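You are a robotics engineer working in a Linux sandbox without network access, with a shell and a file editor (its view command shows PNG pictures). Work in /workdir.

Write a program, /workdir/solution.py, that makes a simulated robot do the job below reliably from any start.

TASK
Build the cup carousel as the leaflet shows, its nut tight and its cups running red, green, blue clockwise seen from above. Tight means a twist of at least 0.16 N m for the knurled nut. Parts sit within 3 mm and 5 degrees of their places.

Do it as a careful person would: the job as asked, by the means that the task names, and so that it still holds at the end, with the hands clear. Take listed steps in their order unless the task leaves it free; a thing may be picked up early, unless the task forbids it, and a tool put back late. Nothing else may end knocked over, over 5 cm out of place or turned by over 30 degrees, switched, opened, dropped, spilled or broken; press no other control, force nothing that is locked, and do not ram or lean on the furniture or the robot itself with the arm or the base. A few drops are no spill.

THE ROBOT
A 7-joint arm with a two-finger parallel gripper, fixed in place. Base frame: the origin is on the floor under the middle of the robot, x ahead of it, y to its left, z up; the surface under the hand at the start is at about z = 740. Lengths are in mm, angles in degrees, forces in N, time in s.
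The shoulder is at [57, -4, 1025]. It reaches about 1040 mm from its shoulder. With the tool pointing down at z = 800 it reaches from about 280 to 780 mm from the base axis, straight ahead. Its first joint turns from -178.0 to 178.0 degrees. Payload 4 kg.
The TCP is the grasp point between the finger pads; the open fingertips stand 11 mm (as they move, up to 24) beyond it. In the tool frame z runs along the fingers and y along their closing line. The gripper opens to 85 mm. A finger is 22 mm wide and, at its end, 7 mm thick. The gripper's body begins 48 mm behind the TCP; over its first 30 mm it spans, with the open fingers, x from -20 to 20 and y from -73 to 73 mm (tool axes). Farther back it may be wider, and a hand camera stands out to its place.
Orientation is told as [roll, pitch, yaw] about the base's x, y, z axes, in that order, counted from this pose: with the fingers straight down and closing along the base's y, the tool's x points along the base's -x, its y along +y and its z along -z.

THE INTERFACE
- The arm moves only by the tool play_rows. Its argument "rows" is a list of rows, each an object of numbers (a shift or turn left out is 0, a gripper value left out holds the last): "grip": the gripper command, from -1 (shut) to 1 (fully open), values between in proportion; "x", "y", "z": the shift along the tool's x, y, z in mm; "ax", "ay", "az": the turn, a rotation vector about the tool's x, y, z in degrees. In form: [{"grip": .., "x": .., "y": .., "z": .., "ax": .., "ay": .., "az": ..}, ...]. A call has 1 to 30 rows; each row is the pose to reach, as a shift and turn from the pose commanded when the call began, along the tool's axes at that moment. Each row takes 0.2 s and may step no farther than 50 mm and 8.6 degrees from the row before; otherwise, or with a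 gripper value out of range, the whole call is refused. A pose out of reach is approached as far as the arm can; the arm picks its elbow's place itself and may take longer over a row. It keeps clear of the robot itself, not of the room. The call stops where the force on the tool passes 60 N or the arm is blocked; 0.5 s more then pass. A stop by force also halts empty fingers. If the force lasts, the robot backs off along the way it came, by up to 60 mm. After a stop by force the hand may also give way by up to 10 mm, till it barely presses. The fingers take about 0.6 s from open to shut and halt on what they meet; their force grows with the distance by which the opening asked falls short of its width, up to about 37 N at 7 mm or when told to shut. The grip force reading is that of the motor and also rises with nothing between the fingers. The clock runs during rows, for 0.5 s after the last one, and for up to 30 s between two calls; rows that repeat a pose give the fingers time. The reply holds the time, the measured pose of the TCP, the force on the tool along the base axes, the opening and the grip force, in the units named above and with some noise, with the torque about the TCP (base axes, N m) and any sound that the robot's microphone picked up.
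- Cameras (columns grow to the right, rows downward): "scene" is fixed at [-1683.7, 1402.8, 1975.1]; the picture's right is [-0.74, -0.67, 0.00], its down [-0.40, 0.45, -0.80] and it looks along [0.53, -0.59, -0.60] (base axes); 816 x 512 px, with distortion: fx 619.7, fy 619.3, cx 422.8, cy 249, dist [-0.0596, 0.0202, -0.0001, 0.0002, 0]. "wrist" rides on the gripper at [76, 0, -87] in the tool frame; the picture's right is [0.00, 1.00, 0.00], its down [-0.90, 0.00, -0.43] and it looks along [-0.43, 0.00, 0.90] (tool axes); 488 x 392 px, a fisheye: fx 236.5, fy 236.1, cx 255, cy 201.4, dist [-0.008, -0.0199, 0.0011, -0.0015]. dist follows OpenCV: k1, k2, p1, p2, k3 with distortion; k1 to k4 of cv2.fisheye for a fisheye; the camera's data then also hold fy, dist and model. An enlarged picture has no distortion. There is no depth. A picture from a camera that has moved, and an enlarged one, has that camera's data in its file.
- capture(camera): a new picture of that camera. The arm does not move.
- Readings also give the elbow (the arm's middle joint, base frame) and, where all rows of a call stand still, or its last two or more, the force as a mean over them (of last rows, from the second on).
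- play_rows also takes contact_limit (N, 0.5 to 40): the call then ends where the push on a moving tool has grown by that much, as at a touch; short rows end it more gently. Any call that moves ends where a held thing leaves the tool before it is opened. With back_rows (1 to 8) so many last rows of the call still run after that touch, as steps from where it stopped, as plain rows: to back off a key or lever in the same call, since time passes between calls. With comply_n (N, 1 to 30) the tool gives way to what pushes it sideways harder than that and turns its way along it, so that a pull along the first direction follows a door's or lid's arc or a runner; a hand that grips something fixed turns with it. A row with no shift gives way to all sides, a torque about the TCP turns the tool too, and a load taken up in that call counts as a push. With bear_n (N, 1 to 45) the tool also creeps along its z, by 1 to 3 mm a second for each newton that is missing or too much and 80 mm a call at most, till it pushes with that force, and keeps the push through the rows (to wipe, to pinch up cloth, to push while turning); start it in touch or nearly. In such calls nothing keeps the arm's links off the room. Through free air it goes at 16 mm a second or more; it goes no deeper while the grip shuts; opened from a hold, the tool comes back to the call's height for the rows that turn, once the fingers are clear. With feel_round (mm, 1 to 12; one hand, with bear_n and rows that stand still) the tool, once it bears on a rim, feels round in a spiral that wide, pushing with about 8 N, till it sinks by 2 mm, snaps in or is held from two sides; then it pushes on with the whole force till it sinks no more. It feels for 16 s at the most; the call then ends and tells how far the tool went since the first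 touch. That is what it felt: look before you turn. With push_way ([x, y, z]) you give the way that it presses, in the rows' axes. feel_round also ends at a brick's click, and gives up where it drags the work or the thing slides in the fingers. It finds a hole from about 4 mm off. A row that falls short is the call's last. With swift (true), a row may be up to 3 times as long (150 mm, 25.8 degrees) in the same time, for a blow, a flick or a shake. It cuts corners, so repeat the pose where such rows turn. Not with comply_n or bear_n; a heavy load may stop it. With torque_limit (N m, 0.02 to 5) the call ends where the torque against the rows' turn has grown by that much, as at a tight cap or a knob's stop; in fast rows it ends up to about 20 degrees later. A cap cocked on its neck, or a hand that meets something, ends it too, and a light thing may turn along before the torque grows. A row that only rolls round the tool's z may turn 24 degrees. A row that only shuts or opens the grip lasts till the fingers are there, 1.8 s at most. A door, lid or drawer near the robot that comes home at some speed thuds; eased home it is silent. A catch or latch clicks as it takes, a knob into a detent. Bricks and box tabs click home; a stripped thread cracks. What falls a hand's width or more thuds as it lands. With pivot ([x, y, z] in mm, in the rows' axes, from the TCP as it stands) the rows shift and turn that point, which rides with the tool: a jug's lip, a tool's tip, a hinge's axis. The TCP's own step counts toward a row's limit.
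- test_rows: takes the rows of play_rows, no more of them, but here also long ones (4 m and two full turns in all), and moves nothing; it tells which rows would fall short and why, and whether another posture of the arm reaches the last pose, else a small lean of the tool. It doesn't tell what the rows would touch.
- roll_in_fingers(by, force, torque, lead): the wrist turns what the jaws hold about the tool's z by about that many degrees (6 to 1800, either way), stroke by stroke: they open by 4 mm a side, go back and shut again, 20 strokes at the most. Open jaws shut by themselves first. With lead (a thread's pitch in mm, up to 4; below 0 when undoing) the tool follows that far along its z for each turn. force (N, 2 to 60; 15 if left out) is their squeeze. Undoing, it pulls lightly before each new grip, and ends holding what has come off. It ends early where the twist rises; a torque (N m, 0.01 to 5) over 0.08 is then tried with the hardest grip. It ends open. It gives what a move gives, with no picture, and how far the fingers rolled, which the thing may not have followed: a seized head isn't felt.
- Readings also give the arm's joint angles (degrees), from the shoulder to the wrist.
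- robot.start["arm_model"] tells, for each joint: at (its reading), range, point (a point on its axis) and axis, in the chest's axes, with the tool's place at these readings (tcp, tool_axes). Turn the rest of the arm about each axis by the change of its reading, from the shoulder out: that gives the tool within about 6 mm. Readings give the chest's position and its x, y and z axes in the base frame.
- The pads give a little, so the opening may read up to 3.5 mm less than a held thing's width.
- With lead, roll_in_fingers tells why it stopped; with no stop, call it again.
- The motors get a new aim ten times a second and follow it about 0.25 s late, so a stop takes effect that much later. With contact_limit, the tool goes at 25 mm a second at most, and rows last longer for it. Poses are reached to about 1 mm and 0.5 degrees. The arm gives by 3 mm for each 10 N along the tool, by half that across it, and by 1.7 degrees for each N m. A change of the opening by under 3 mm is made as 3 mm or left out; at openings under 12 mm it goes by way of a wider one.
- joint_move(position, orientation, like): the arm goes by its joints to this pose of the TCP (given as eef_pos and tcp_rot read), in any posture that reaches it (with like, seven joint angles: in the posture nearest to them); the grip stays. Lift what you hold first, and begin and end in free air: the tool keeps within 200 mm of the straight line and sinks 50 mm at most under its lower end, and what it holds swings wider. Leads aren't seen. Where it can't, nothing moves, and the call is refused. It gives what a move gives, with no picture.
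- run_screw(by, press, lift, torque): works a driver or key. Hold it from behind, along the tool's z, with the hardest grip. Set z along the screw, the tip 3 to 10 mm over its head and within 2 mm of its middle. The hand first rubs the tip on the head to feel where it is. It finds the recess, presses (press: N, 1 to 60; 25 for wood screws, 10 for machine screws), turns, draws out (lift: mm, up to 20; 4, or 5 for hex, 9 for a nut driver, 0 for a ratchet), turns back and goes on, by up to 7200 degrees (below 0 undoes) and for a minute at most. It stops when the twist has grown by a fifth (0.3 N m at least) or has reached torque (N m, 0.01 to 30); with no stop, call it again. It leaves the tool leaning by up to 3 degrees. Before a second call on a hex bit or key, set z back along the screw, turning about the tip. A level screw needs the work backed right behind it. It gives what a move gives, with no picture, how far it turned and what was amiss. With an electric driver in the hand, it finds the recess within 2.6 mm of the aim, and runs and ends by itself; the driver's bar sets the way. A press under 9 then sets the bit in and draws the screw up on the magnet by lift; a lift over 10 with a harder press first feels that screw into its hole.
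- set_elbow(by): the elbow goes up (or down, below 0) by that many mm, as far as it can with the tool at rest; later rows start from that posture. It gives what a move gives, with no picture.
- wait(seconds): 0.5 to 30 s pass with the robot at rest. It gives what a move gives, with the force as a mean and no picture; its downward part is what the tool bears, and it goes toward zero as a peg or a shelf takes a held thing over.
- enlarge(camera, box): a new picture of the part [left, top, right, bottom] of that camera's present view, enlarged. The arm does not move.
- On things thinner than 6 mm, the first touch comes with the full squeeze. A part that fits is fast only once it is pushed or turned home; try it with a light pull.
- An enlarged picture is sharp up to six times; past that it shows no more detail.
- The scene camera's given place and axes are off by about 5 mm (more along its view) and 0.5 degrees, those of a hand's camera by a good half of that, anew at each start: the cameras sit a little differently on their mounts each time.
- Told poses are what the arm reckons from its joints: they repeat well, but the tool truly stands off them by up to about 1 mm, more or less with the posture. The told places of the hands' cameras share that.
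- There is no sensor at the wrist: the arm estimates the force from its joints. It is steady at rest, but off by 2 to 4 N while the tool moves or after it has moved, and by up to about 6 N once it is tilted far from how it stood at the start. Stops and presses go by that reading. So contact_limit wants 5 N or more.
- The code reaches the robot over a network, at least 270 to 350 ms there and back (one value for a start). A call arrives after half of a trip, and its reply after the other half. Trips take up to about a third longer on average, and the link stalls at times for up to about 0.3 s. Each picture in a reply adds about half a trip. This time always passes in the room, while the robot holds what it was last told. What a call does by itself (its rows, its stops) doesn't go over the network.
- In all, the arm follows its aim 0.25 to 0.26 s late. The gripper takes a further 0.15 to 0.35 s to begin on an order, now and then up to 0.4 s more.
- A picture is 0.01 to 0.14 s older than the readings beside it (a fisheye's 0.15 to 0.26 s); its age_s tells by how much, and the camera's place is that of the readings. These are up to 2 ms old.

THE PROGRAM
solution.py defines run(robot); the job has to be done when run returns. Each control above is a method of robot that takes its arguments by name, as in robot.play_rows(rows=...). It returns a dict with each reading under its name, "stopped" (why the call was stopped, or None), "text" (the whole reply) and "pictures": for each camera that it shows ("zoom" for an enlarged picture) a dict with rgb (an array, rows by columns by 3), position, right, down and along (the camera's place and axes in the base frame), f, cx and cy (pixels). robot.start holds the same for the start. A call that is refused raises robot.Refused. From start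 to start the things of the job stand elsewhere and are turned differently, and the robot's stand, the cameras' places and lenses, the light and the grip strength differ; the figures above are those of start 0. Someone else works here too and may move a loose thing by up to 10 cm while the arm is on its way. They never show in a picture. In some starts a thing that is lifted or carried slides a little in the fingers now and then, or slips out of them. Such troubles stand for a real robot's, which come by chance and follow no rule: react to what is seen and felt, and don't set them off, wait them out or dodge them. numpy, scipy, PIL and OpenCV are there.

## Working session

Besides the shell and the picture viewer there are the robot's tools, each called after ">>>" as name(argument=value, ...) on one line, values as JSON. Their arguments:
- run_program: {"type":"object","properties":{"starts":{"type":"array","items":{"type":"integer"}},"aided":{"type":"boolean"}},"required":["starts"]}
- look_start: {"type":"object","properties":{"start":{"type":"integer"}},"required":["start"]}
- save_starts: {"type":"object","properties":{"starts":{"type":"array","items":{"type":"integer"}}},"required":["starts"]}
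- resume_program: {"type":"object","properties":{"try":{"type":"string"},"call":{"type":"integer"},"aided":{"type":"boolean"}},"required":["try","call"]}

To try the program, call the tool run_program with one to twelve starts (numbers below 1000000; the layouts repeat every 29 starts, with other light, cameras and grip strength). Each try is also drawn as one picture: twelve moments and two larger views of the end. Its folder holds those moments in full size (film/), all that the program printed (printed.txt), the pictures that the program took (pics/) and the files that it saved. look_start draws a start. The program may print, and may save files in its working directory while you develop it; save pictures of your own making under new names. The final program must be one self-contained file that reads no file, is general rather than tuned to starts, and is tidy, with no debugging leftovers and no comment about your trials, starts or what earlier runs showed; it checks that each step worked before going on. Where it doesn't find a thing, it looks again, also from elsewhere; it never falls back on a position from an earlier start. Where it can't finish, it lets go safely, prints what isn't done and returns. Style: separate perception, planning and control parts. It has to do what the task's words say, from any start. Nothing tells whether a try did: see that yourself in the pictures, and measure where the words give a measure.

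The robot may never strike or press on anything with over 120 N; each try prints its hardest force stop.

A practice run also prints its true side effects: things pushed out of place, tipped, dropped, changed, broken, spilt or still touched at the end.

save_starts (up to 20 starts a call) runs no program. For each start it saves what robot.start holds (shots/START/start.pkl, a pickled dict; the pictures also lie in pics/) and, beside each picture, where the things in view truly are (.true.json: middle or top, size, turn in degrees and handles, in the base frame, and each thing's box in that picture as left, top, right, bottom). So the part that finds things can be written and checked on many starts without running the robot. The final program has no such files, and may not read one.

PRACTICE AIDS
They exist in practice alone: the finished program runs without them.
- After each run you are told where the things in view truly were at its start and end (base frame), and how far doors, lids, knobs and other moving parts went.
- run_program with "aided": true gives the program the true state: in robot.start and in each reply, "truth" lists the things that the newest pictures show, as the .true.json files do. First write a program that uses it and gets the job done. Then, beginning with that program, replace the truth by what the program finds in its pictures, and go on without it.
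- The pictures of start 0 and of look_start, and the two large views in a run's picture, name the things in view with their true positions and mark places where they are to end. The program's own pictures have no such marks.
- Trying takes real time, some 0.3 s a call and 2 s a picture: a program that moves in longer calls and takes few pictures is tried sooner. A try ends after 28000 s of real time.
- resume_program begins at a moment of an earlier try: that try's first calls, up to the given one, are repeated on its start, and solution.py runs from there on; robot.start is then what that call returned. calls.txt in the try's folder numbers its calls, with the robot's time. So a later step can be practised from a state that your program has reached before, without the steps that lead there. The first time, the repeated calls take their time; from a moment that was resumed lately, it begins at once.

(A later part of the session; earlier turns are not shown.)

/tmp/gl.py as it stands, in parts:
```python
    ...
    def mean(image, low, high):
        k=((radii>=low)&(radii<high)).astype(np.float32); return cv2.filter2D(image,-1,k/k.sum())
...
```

>>> run_program(starts=[2000,2001,2002,2003,2004,2005,2006,2007,2008,2009,2010,2011], aided=false)

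```text
start 2000: the program ran to its end; ended at 759 s after 296 calls; force stops 0; side effects: none; picture: runs/034_start2000/film.png
truly, at the start (base frame, mm): carousel base middle [533.0, 445.0, 775.0], turned -41.0 degrees; ball cage middle [423.0, 606.0, 748.0], turned -33.0 degrees; bearing ball middle [209.0, 509.0, 761.0], turned -35.0 degrees; bearing ball middle [243.0, 485.0, 761.0], turned -35.0 degrees; bearing ball middle [277.0, 461.0, 761.0], turned -35.0 degrees; bearing ball middle [233.0, 544.0, 761.0], turned -35.0 degrees; bearing ball middle [267.0, 519.0, 761.0], turned -35.0 degrees; bearing ball middle [301.0, 495.0, 761.0], turned -35.0 degrees; turntable middle [716.0, 264.0, 752.0], turned -146.0 degrees; sorting cup middle [520.0, 285.0, 762.0], turned 15.0 degrees; sorting cup middle [417.0, 299.0, 762.0], turned 73.0 degrees; sorting cup middle [386.0, 385.0, 762.0], turned -132.0 degrees; knurled nut middle [304.0, 344.0, 748.0], turned -3.0 degrees; ball rest middle [255.0, 502.0, 747.0], turned -35.0 degrees; white plug middle [123.0, 674.0, 747.0], turned -45.0 degrees; blue plug middle [89.0, 711.0, 747.0], turned -45.0 degrees
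truly, at the end (base frame, mm): carousel base middle [533.0, 445.0, 775.0], turned -41.0 degrees; ball cage middle [533.0, 446.0, 768.0], turned -46.0 degrees; turntable middle [533.0, 446.0, 789.0], turned -125.0 degrees; sorting cup middle [584.0, 469.0, 803.0], turned 69.0 degrees; sorting cup middle [527.0, 390.0, 803.0], turned 132.0 degrees; sorting cup middle [487.0, 478.0, 803.0], turned -133.0 degrees; knurled nut middle [533.0, 445.0, 810.0], turned 165.0 degrees; leaflet middle [678.0, 644.0, 873.0], turned -40.0 degrees; ball rest middle [256.0, 502.0, 747.0], turned -35.0 degrees
The carousel is built.

start 2001: the program ran to its end; ended at 778 s after 301 calls; force stops 0; side effects: none; picture: runs/034_start2001/film.png
truly, at the start (base frame, mm): carousel base middle [577.0, 319.0, 775.0], turned -132.0 degrees; ball cage middle [453.0, 550.0, 748.0], turned -44.0 degrees; bearing ball middle [301.0, 420.0, 761.0], turned -49.0 degrees; bearing ball middle [328.0, 388.0, 761.0], turned -49.0 degrees; bearing ball middle [356.0, 357.0, 761.0], turned -49.0 degrees; bearing ball middle [332.0, 447.0, 761.0], turned -49.0 degrees; bearing ball middle [360.0, 416.0, 761.0], turned -49.0 degrees; bearing ball middle [388.0, 384.0, 761.0], turned -49.0 degrees; turntable middle [729.0, 197.0, 752.0], turned -48.0 degrees; sorting cup middle [477.0, 140.0, 762.0], turned 80.0 degrees; sorting cup middle [566.0, 88.0, 762.0], turned 165.0 degrees; sorting cup middle [430.0, 258.0, 762.0], turned -156.0 degrees; knurled nut middle [298.0, 316.0, 748.0], turned 38.0 degrees; white plug middle [158.0, 568.0, 747.0], turned -45.0 degrees; blue plug middle [124.0, 605.0, 747.0], turned -45.0 degrees; ball rest middle [344.0, 402.0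, 747.0], turned -49.0 degrees
truly, at the end (base frame, mm): carousel base middle [577.0, 319.0, 775.0], turned -132.0 degrees; ball cage middle [578.0, 319.0, 768.0], turned -67.0 degrees; turntable middle [578.0, 319.0, 789.0], turned -28.0 degrees; sorting cup middle [634.0, 322.0, 803.0], turned 135.0 degrees; sorting cup middle [551.0, 270.0, 803.0], turned -131.0 degrees; sorting cup middle [548.0, 367.0, 803.0], turned -65.0 degrees; knurled nut middle [577.0, 319.0, 810.0], turned 137.0 degrees; leaflet middle [687.0, 586.0, 873.0], turned -47.0 degrees; ball rest middle [344.0, 402.0, 747.0], turned -49.0 degrees
The carousel is built.

start 2002: the program ran to its end; ended at 772 s after 298 calls; force stops 0; side effects: none; picture: runs/034_start2002/film.png
truly, at the start (base frame, mm): carousel base middle [558.0, 304.0, 775.0], turned -133.0 degrees; ball cage middle [444.0, 508.0, 748.0], turned 29.0 degrees; bearing ball middle [283.0, 296.0, 761.0], turned -46.0 degrees; bearing ball middle [312.0, 265.0, 761.0], turned -46.0 degrees; bearing ball middle [342.0, 235.0, 761.0], turned -46.0 degrees; bearing ball middle [313.0, 325.0, 761.0], turned -46.0 degrees; bearing ball middle [343.0, 295.0, 761.0], turned -46.0 degrees; bearing ball middle [372.0, 265.0, 761.0], turned -46.0 degrees; turntable middle [745.0, 174.0, 752.0], turned -46.0 degrees; sorting cup middle [621.0, 13.0, 762.0], turned 175.0 degrees; sorting cup middle [433.0, 227.0, 762.0], turned 50.0 degrees; sorting cup middle [229.0, 425.0, 762.0], turned 83.0 degrees; knurled nut middle [487.0, 146.0, 748.0], turned -25.0 degrees; ball rest middle [327.0, 280.0, 747.0], turned -46.0 degrees
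truly, at the end (base frame, mm): carousel base middle [558.0, 304.0, 775.0], turned -133.0 degrees; turntable middle [558.0, 304.0, 789.0], turned -31.0 degrees; sorting cup middle [613.0, 303.0, 803.0], turned -113.0 degrees; sorting cup middle [529.0, 256.0, 803.0], turned 92.0 degrees; sorting cup middle [531.0, 354.0, 803.0], turned 141.0 degrees; knurled nut middle [558.0, 304.0, 810.0], turned 168.0 degrees; ball rest middle [328.0, 280.0, 747.0], turned -46.0 degrees; leaflet middle [694.0, 597.0, 873.0], turned -43.0 degrees
The carousel is built.

start 2003: the program ran to its end; ended at 777 s after 296 calls; force stops 0; side effects: none; picture: runs/034_start2003/film.png
truly, at the start (base frame, mm): carousel base middle [646.0, -123.0, 775.0], turned -137.0 degrees; ball cage middle [854.0, -32.0, 748.0], turned -121.0 degrees; bearing ball middle [731.0, 5.0, 761.0], turned -121.0 degrees; turntable middle [391.0, -337.0, 752.0], turned -28.0 degrees; sorting cup middle [471.0, -119.0, 762.0], turned -139.0 degrees; sorting cup middle [559.0, -25.0, 762.0], turned -12.0 degrees; sorting cup middle [754.0, 205.0, 762.0], turned 117.0 degrees; knurled nut middle [678.0, -289.0, 748.0], turned 36.0 degrees; ball rest middle [735.0, 52.0, 747.0], turned -121.0 degrees; leaflet middle [809.0, -414.0, 873.0], turned -144.0 degrees
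truly, at the end (base frame, mm): carousel base middle [646.0, -123.0, 775.0], turned -137.0 degrees; turntable middle [647.0, -123.0, 789.0], turned 51.0 degrees; sorting cup middle [690.0, -158.0, 803.0], turned 175.0 degrees; sorting cup middle [594.0, -143.0, 803.0], turned 20.0 degrees; sorting cup middle [655.0, -68.0, 803.0], turned 140.0 degrees; knurled nut middle [646.0, -123.0, 810.0], turned -129.0 degrees; ball rest middle [734.0, 52.0, 747.0], turned -121.0 degrees; leaflet middle [809.0, -414.0, 873.0], turned -144.0 degrees
The carousel is built.

start 2004: the program ran to its end; ended at 820 s after 322 calls; force stops 0; side effects: none; picture: runs/034_start2004/film.png
truly, at the start (base frame, mm): carousel base middle [591.0, 357.0, 775.0], turned -140.0 degrees; ball cage middle [442.0, 624.0, 748.0], turned -36.0 degrees; bearing ball middle [304.0, 488.0, 761.0], turned -36.0 degrees; bearing ball middle [338.0, 463.0, 761.0], turned -36.0 degrees; bearing ball middle [372.0, 438.0, 761.0], turned -36.0 degrees; bearing ball middle [329.0, 522.0, 761.0], turned -36.0 degrees; bearing ball middle [363.0, 497.0, 761.0], turned -36.0 degrees; bearing ball middle [397.0, 472.0, 761.0], turned -36.0 degrees; turntable middle [885.0, 286.0, 752.0], turned 119.0 degrees; sorting cup middle [602.0, 141.0, 762.0], turned 138.0 degrees; sorting cup middle [434.0, 284.0, 762.0], turned 70.0 degrees; sorting cup middle [527.0, 480.0, 762.0], turned -107.0 degrees; knurled nut middle [573.0, 213.0, 748.0], turned 10.0 degrees; ball rest middle [350.0, 480.0, 747.0], turned -36.0 degrees; white plug middle [158.0, 639.0, 747.0], turned -45.0 degrees; blue plug middle [124.0, 676.0, 747.0], turned -45.0 degrees
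truly, at the end (base frame, mm): carousel base middle [591.0, 357.0, 775.0], turned -140.0 degrees; ball cage middle [591.0, 357.0, 768.0], turned -59.0 degrees; turntable middle [591.0, 357.0, 789.0], turned 167.0 degrees; sorting cup middle [604.0, 411.0, 803.0], turned -154.0 degrees; sorting cup middle [632.0, 318.0, 803.0], turned 77.0 degrees; sorting cup middle [538.0, 340.0, 803.0], turned -46.0 degrees; knurled nut middle [591.0, 357.0, 810.0], turned 82.0 degrees; leaflet middle [686.0, 659.0, 873.0], turned -41.0 degrees; ball rest middle [349.0, 479.0, 747.0], turned -36.0 degrees
Trying again: a part slipped out of the fingers.
The carousel is built.

start 2005: the program ran to its end; ended at 772 s after 300 calls; force stops 0; side effects: none; picture: runs/034_start2005/film.png
truly, at the start (base frame, mm): carousel base middle [488.0, 556.0, 775.0], turned 133.0 degrees; ball cage middle [363.0, 665.0, 748.0], turned 41.0 degrees; bearing ball middle [186.0, 595.0, 761.0], turned -45.0 degrees; bearing ball middle [216.0, 565.0, 761.0], turned -45.0 degrees; bearing ball middle [245.0, 535.0, 761.0], turned -45.0 degrees; bearing ball middle [245.0, 594.0, 761.0], turned -45.0 degrees; bearing ball middle [275.0, 565.0, 761.0], turned -45.0 degrees; turntable middle [603.0, 317.0, 752.0], turned -146.0 degrees; sorting cup middle [330.0, 441.0, 762.0], turned 121.0 degrees; sorting cup middle [466.0, 236.0, 762.0], turned -125.0 degrees; sorting cup middle [294.0, 361.0, 762.0], turned 178.0 degrees; knurled nut middle [570.0, 470.0, 748.0], turned -138.0 degrees; white plug middle [87.0, 710.0, 747.0], turned -45.0 degrees; ball rest middle [231.0, 580.0, 747.0], turned -45.0 degrees; blue plug middle [53.0, 746.0, 747.0], turned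 -45.0 degrees
truly, at the end (base frame, mm): carousel base middle [488.0, 556.0, 775.0], turned 133.0 degrees; turntable middle [488.0, 556.0, 789.0], turned -127.0 degrees; sorting cup middle [540.0, 578.0, 803.0], turned 158.0 degrees; sorting cup middle [482.0, 501.0, 803.0], turned -61.0 degrees; sorting cup middle [444.0, 590.0, 803.0], turned -93.0 degrees; knurled nut middle [488.0, 556.0, 810.0], turned 82.0 degrees; leaflet middle [717.0, 649.0, 873.0], turned -55.0 degrees; ball rest middle [231.0, 580.0, 747.0], turned -45.0 degrees
The carousel is built.

start 2006: the program ran to its end; ended at 791 s after 298 calls; force stops 0; side effects: none; picture: runs/034_start2006/film.png
truly, at the start (base frame, mm): carousel base middle [598.0, 437.0, 775.0], turned -45.0 degrees; ball cage middle [530.0, 612.0, 748.0], turned 133.0 degrees; bearing ball middle [327.0, 520.0, 761.0], turned -33.0 degrees; bearing ball middle [362.0, 497.0, 761.0], turned -33.0 degrees; bearing ball middle [397.0, 474.0, 761.0], turned -33.0 degrees; bearing ball middle [350.0, 555.0, 761.0], turned -33.0 degrees; bearing ball middle [385.0, 532.0, 761.0], turned -33.0 degrees; bearing ball middle [420.0, 509.0, 761.0], turned -33.0 degrees; turntable middle [795.0, 282.0, 752.0], turned -24.0 degrees; sorting cup middle [641.0, 109.0, 762.0], turned -40.0 degrees; sorting cup middle [536.0, 255.0, 762.0], turned -44.0 degrees; sorting cup middle [347.0, 668.0, 762.0], turned 108.0 degrees; knurled nut middle [494.0, 303.0, 748.0], turned -43.0 degrees; ball rest middle [373.0, 514.0, 747.0], turned -33.0 degrees
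truly, at the end (base frame, mm): carousel base middle [598.0, 437.0, 775.0], turned -45.0 degrees; turntable middle [598.0, 437.0, 789.0], turned -7.0 degrees; sorting cup middle [649.0, 460.0, 803.0], turned -13.0 degrees; sorting cup middle [591.0, 382.0, 803.0], turned 23.0 degrees; sorting cup middle [552.0, 471.0, 803.0], turned 26.0 degrees; knurled nut middle [598.0, 437.0, 810.0], turned 142.0 degrees; ball rest middle [373.0, 513.0, 747.0], turned -33.0 degrees; leaflet middle [846.0, 601.0, 873.0], turned -50.0 degrees
The carousel is built.

start 2007: the program ran to its end; ended at 762 s after 296 calls; force stops 0; side effects: none; picture: runs/034_start2007/film.png
truly, at the start (base frame, mm): carousel base middle [559.0, 401.0, 775.0], turned 140.0 degrees; ball cage middle [417.0, 549.0, 748.0], turned 133.0 degrees; bearing ball middle [252.0, 342.0, 761.0], turned -35.0 degrees; bearing ball middle [286.0, 317.0, 761.0], turned -35.0 degrees; bearing ball middle [320.0, 293.0, 761.0], turned -35.0 degrees; bearing ball middle [276.0, 376.0, 761.0], turned -35.0 degrees; bearing ball middle [310.0, 352.0, 761.0], turned -35.0 degrees; bearing ball middle [344.0, 327.0, 761.0], turned -35.0 degrees; turntable middle [652.0, 208.0, 752.0], turned -56.0 degrees; sorting cup middle [486.0, 138.0, 762.0], turned 4.0 degrees; sorting cup middle [845.0, 91.0, 762.0], turned -125.0 degrees; sorting cup middle [310.0, 511.0, 762.0], turned -115.0 degrees; knurled nut middle [574.0, 61.0, 748.0], turned 51.0 degrees; ball rest middle [298.0, 335.0, 747.0], turned -35.0 degrees
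truly, at the end (base frame, mm): carousel base middle [559.0, 401.0, 775.0], turned 140.0 degrees; ball cage middle [560.0, 400.0, 768.0], turned 113.0 degrees; turntable middle [560.0, 400.0, 789.0], turned -35.0 degrees; sorting cup middle [616.0, 395.0, 803.0], turned 66.0 degrees; sorting cup middle [527.0, 355.0, 803.0], turned -94.0 degrees; sorting cup middle [536.0, 451.0, 803.0], turned -61.0 degrees; knurled nut middle [560.0, 400.0, 810.0], turned -93.0 degrees; leaflet middle [726.0, 564.0, 873.0], turned -36.0 degrees; ball rest middle [298.0, 335.0, 747.0], turned -35.0 degrees
The carousel is built.

start 2008: the program ran to its end; ended at 759 s after 294 calls; force stops 0; side effects: none; picture: runs/034_start2008/film.png
truly, at the start (base frame, mm): carousel base middle [529.0, 318.0, 775.0], turned -43.0 degrees; ball cage middle [553.0, 608.0, 748.0], turned -156.0 degrees; bearing ball middle [381.0, 549.0, 761.0], turned -50.0 degrees; bearing ball middle [408.0, 517.0, 761.0], turned -50.0 degrees; bearing ball middle [436.0, 485.0, 761.0], turned -50.0 degrees; bearing ball middle [413.0, 577.0, 761.0], turned -50.0 degrees; bearing ball middle [440.0, 545.0, 761.0], turned -50.0 degrees; bearing ball middle [468.0, 513.0, 761.0], turned -50.0 degrees; turntable middle [796.0, 339.0, 752.0], turned -25.0 degrees; sorting cup middle [636.0, 426.0, 762.0], turned 49.0 degrees; sorting cup middle [758.0, 155.0, 762.0], turned -34.0 degrees; sorting cup middle [328.0, 488.0, 762.0], turned -166.0 degrees; knurled nut middle [661.0, 151.0, 748.0], turned 132.0 degrees; ball rest middle [424.0, 531.0, 747.0], turned -50.0 degrees; white plug middle [229.0, 710.0, 747.0], turned -45.0 degrees
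truly, at the end (base frame, mm): carousel base middle [529.0, 318.0, 775.0], turned -43.0 degrees; turntable middle [529.0, 318.0, 789.0], turned 28.0 degrees; sorting cup middle [559.0, 366.0, 803.0], turned 48.0 degrees; sorting cup middle [555.0, 269.0, 803.0], turned -65.0 degrees; sorting cup middle [473.0, 320.0, 803.0], turned -158.0 degrees; knurled nut middle [529.0, 318.0, 810.0], turned -26.0 degrees; ball rest middle [425.0, 531.0, 747.0], turned -49.0 degrees
The carousel is built.

start 2009: the program ran to its end; ended at 790 s after 306 calls; force stops 0; side effects: none; picture: runs/034_start2009/film.png
truly, at the start (base frame, mm): carousel base middle [526.0, 253.0, 775.0], turned -92.0 degrees; ball cage middle [726.0, 451.0, 748.0], turned -144.0 degrees; bearing ball middle [534.0, 498.0, 761.0], turned -112.0 degrees; bearing ball middle [518.0, 459.0, 761.0], turned -112.0 degrees; bearing ball middle [503.0, 420.0, 761.0], turned -112.0 degrees; bearing ball middle [573.0, 483.0, 761.0], turned -112.0 degrees; bearing ball middle [557.0, 443.0, 761.0], turned -112.0 degrees; bearing ball middle [542.0, 404.0, 761.0], turned -112.0 degrees; turntable middle [640.0, 35.0, 752.0], turned -89.0 degrees; sorting cup middle [709.0, -135.0, 762.0], turned 95.0 degrees; sorting cup middle [562.0, -96.0, 762.0], turned 154.0 degrees; sorting cup middle [775.0, 637.0, 762.0], turned -152.0 degrees; knurled nut middle [510.0, 87.0, 748.0], turned -167.0 degrees; ball rest middle [538.0, 451.0, 747.0], turned -112.0 degrees
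truly, at the end (base frame, mm): carousel base middle [526.0, 253.0, 775.0], turned -92.0 degrees; ball cage middle [526.0, 254.0, 768.0], turned 164.0 degrees; turntable middle [526.0, 254.0, 789.0], turned -50.0 degrees; sorting cup middle [579.0, 235.0, 803.0], turned 131.0 degrees; sorting cup middle [483.0, 218.0, 803.0], turned -123.0 degrees; sorting cup middle [516.0, 310.0, 803.0], turned 140.0 degrees; knurled nut middle [526.0, 254.0, 810.0], turned 33.0 degrees; ball rest middle [537.0, 451.0, 747.0], turned -111.0 degrees; leaflet middle [935.0, 375.0, 873.0], turned -87.0 degrees
The carousel is built.

start 2010: the program ran to its end; ended at 751 s after 298 calls; force stops 0; side effects: none; picture: runs/034_start2010/film.png
truly, at the start (base frame, mm): carousel base middle [570.0, 393.0, 775.0], turned -46.0 degrees; ball cage middle [466.0, 541.0, 748.0], turned 79.0 degrees; bearing ball middle [272.0, 420.0, 761.0], turned -51.0 degrees; bearing ball middle [299.0, 388.0, 761.0], turned -51.0 degrees; bearing ball middle [326.0, 355.0, 761.0], turned -51.0 degrees; bearing ball middle [305.0, 447.0, 761.0], turned -51.0 degrees; bearing ball middle [331.0, 414.0, 761.0], turned -51.0 degrees; bearing ball middle [358.0, 382.0, 761.0], turned -51.0 degrees; turntable middle [704.0, 241.0, 752.0], turned -44.0 degrees; sorting cup middle [591.0, 162.0, 762.0], turned -48.0 degrees; sorting cup middle [480.0, 182.0, 762.0], turned -33.0 degrees; sorting cup middle [495.0, 285.0, 762.0], turned -12.0 degrees; knurled nut middle [660.0, 67.0, 748.0], turned 134.0 degrees; ball rest middle [315.0, 401.0, 747.0], turned -51.0 degrees
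truly, at the end (base frame, mm): carousel base middle [570.0, 393.0, 775.0], turned -46.0 degrees; ball cage middle [570.0, 393.0, 768.0], turned 65.0 degrees; turntable middle [570.0, 394.0, 789.0], turned -28.0 degrees; sorting cup middle [626.0, 395.0, 803.0], turned 14.0 degrees; sorting cup middle [543.0, 344.0, 803.0], turned 23.0 degrees; sorting cup middle [541.0, 441.0, 803.0], turned -3.0 degrees; knurled nut middle [570.0, 393.0, 810.0], turned -15.0 degrees; leaflet middle [725.0, 647.0, 873.0], turned -44.0 degrees; ball rest middle [315.0, 401.0, 747.0], turned -51.0 degrees
The carousel is built.

start 2011: the program ran to its end; ended at 792 s after 311 calls; force stops 0; side effects: none; picture: runs/034_start2011/film.png
truly, at the start (base frame, mm): carousel base middle [548.0, 411.0, 775.0], turned 43.0 degrees; ball cage middle [426.0, 682.0, 748.0], turned 82.0 degrees; bearing ball middle [308.0, 557.0, 761.0], turned -40.0 degrees; bearing ball middle [341.0, 530.0, 761.0], turned -40.0 degrees; bearing ball middle [373.0, 503.0, 761.0], turned -40.0 degrees; bearing ball middle [335.0, 589.0, 761.0], turned -40.0 degrees; bearing ball middle [367.0, 562.0, 761.0], turned -40.0 degrees; bearing ball middle [400.0, 535.0, 761.0], turned -40.0 degrees; turntable middle [724.0, 236.0, 752.0], turned 143.0 degrees; sorting cup middle [408.0, 345.0, 762.0], turned -19.0 degrees; sorting cup middle [518.0, 251.0, 762.0], turned -122.0 degrees; sorting cup middle [239.0, 682.0, 762.0], turned -49.0 degrees; knurled nut middle [270.0, 472.0, 748.0], turned 1.0 degrees; ball rest middle [354.0, 546.0, 747.0], turned -40.0 degrees
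truly, at the end (base frame, mm): carousel base middle [548.0, 411.0, 775.0], turned 43.0 degrees; turntable middle [547.0, 411.0, 789.0], turned 163.0 degrees; sorting cup middle [564.0, 465.0, 803.0], turned 24.0 degrees; sorting cup middle [586.0, 371.0, 803.0], turned -115.0 degrees; sorting cup middle [493.0, 399.0, 803.0], turned -74.0 degrees; knurled nut middle [547.0, 411.0, 810.0], turned -47.0 degrees; leaflet middle [800.0, 557.0, 873.0], turned -26.0 degrees; ball rest middle [355.0, 547.0, 747.0], turned -39.0 degrees
The carousel is built.
```

```bash
cd /workdir; ls runs/034_start2000 runs/034_start2000/pics | tail -22; grep -n "roll_in" runs/034_start2000/calls.txt | cut -c1-400; python3 - <<'EOF'
import glob,cv2,numpy as np
ims=[]
for r in sorted(glob.glob('runs/034_start*')):
    f=sorted(glob.glob(r+'/pics/*zoom*.png'))[-1]
    im=cv2.resize(cv2.imread(f),(380,380)); cv2.putText(im,r[-4:],(5,22),0,0.8,(0,0,0),2); ims.append(im)
cv2.imwrite('/tmp/m.png',np.vstack([np.hstack(ims[i:i+4]) for i in range(0,12,4)]))
EOF
```

```text
305_zoom.json
305_zoom.png
307_zoom.json
307_zoom.png
308_zoom.json
308_zoom.png
316_zoom.json
316_zoom.png
318_zoom.json
318_zoom.png
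319_zoom.json
319_zoom.png
323_zoom.json
323_zoom.png
329_zoom.json
329_zoom.png
331_zoom.json
331_zoom.png
332_zoom.json
332_zoom.png
340_zoom.json
340_zoom.png
220:220 527.8 s roll_in_fingers
221:221 600.4 s roll_in_fingers
222:222 638.5 s roll_in_fingers
```

View /tmp/m.png

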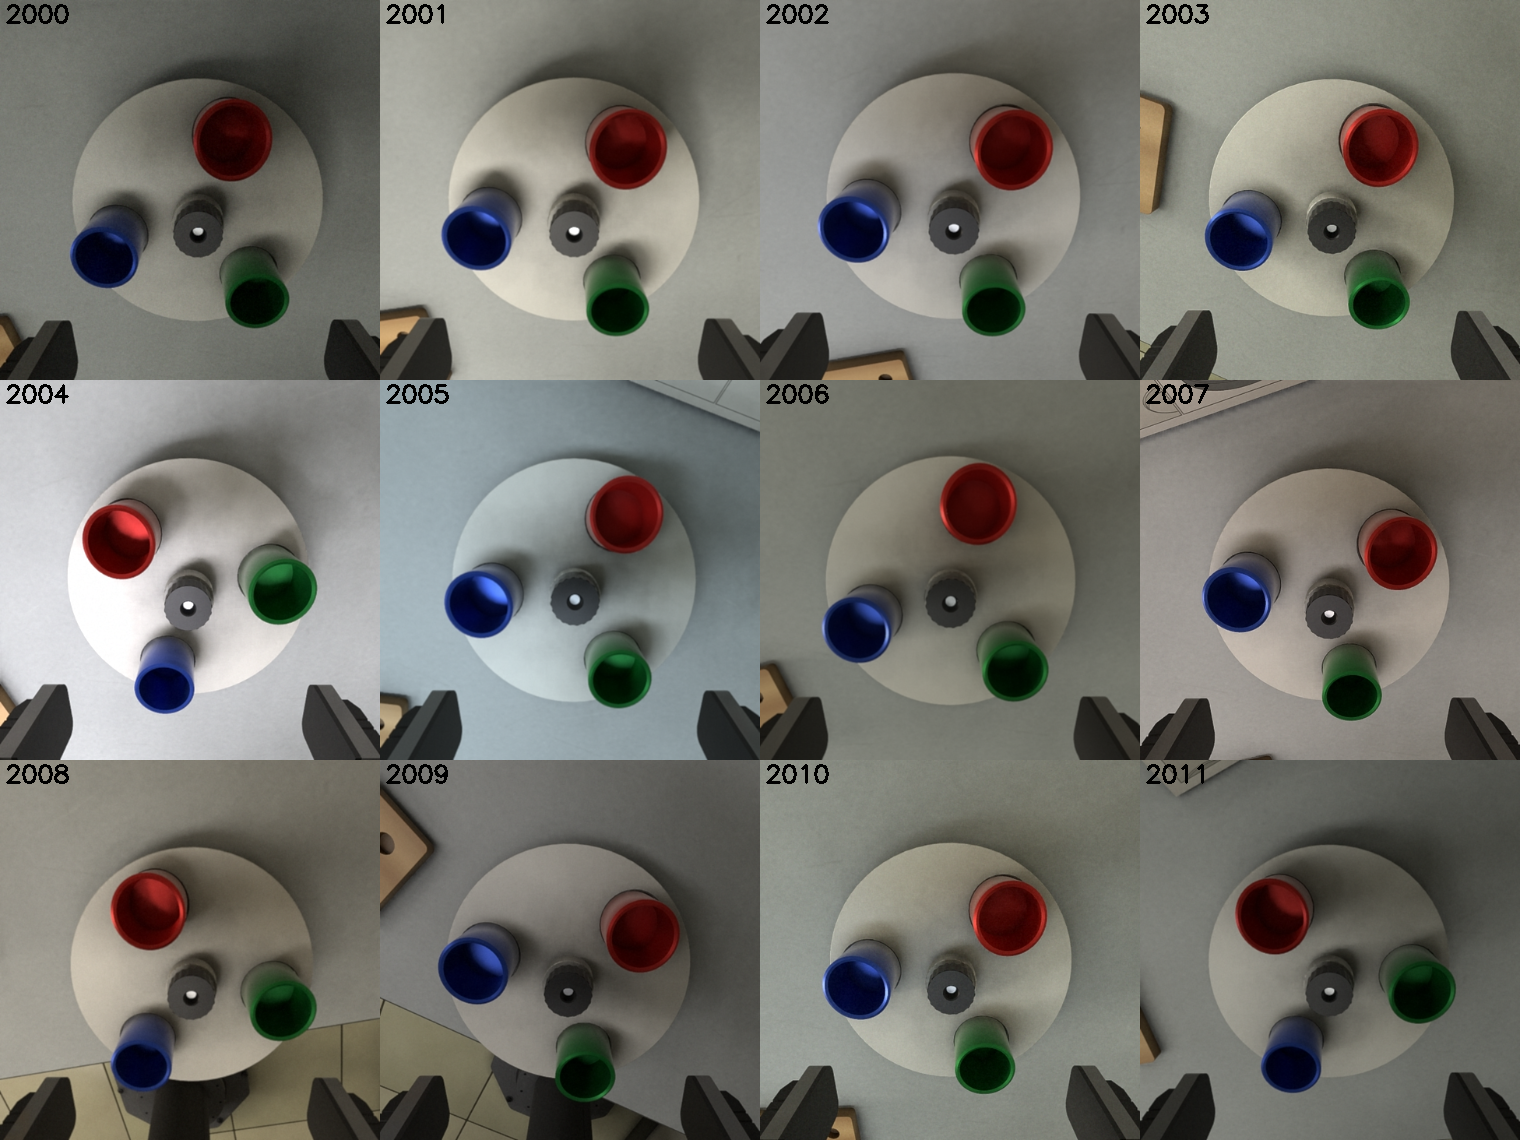

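```bash
cd /workdir; grep -A1 "roll {" runs/033_start1090/log.txt | cut -c1-420; head -5 runs/034_start2000/calls.txt; ls runs/034_start2000; cat > dev/balls.py <<'EOF'
"""tile, for each try, the last picture that shows the cage from above before the turntable goes on"""
import sys,glob,cv2,json,numpy as np
ims=[]
for r in sorted(glob.glob('runs/%s_start*'%sys.argv[1])):
    best=None
    for f in sorted(glob.glob(r+'/pics/*zoom*.png')):
        im=cv2.imread(f); h,w=im.shape[:2]
        if not 0.9<h/w<1.1: continue
        s=cv2.resize(im,(100,100)).astype(float); b,g,rr=np.moveaxis(s,-1,0)
        y=((np.minimum(rr,g)-b)/(s.sum(-1)+30)>0.13)
        if y[30:70,30:70].mean()>0.45 and y.mean()<0.25: best=im
    h,w=best.shape[:2]
    im=cv2.resize(best[h//6:-h//6,w//6:-w//6],(320,320)); cv2.putText(im,r[-4:],(5,22),0,0.8,(0,0,0),2); ims.append(im)
while len(ims)%4: ims.append(ims[0]*0)
cv2.imwrite('/tmp/m.png',np.vstack([np.hstack(ims[i:i+4]) for i in range(0,len(ims),4)]))
EOF
python3 dev/balls.py 034
```

```text
#231 545.7 roll {'by': 1800, 'force': 15, 'torque': 0.3, 'lead': 1.25} [453.0, 391.1, 835.2] F [-0.4, 2.5, 0.9] g 43.9 0.0 j [66, 49, 40, 82, -33, 61, -166]  screw<mount_nut<_build
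    TEXT ['fingers rolled: 790.0', 'strokes: 5'] [-0.62, -0.04, -0.18]
#232 618.4 roll {'by': 1800, 'force': 15, 'torque': 0.3, 'lead': 1.25} [452.4, 390.7, 832.3] F [0.6, 1.6, 1.1] g 43.9 0.0 j [65, 49, 38, 81, -33, 62, -166]  screw<mount_nut<_build
    TEXT ['fingers rolled: 900.0', 'strokes: 6'] [-0.49, 0.08, -0.02]
#233 664.8 roll {'by': 1800, 'force': 15, 'torque': 0.3, 'lead': 1.25} [452.1, 390.4, 832.2] F [0.4, 2.4, -0.3] g 43.9 0.1 j [42, 45, -4, 80, 3, 55, -27] the twist at the wrist rose to the torque asked for screw<mount_nut<_build
    TEXT ['fingers rolled: 240.0', 'strokes: 5', 'stopped: the twist at the wrist rose to the torque asked for'] [-0.47, 0.06, -0.09]
1 5.5 s play_rows
2 5.8 s enlarge
3 8.6 s play_rows
4 8.9 s enlarge
5 11.7 s play_rows
calls.txt
film
film.png
pics
printed.txt
solution.py
```

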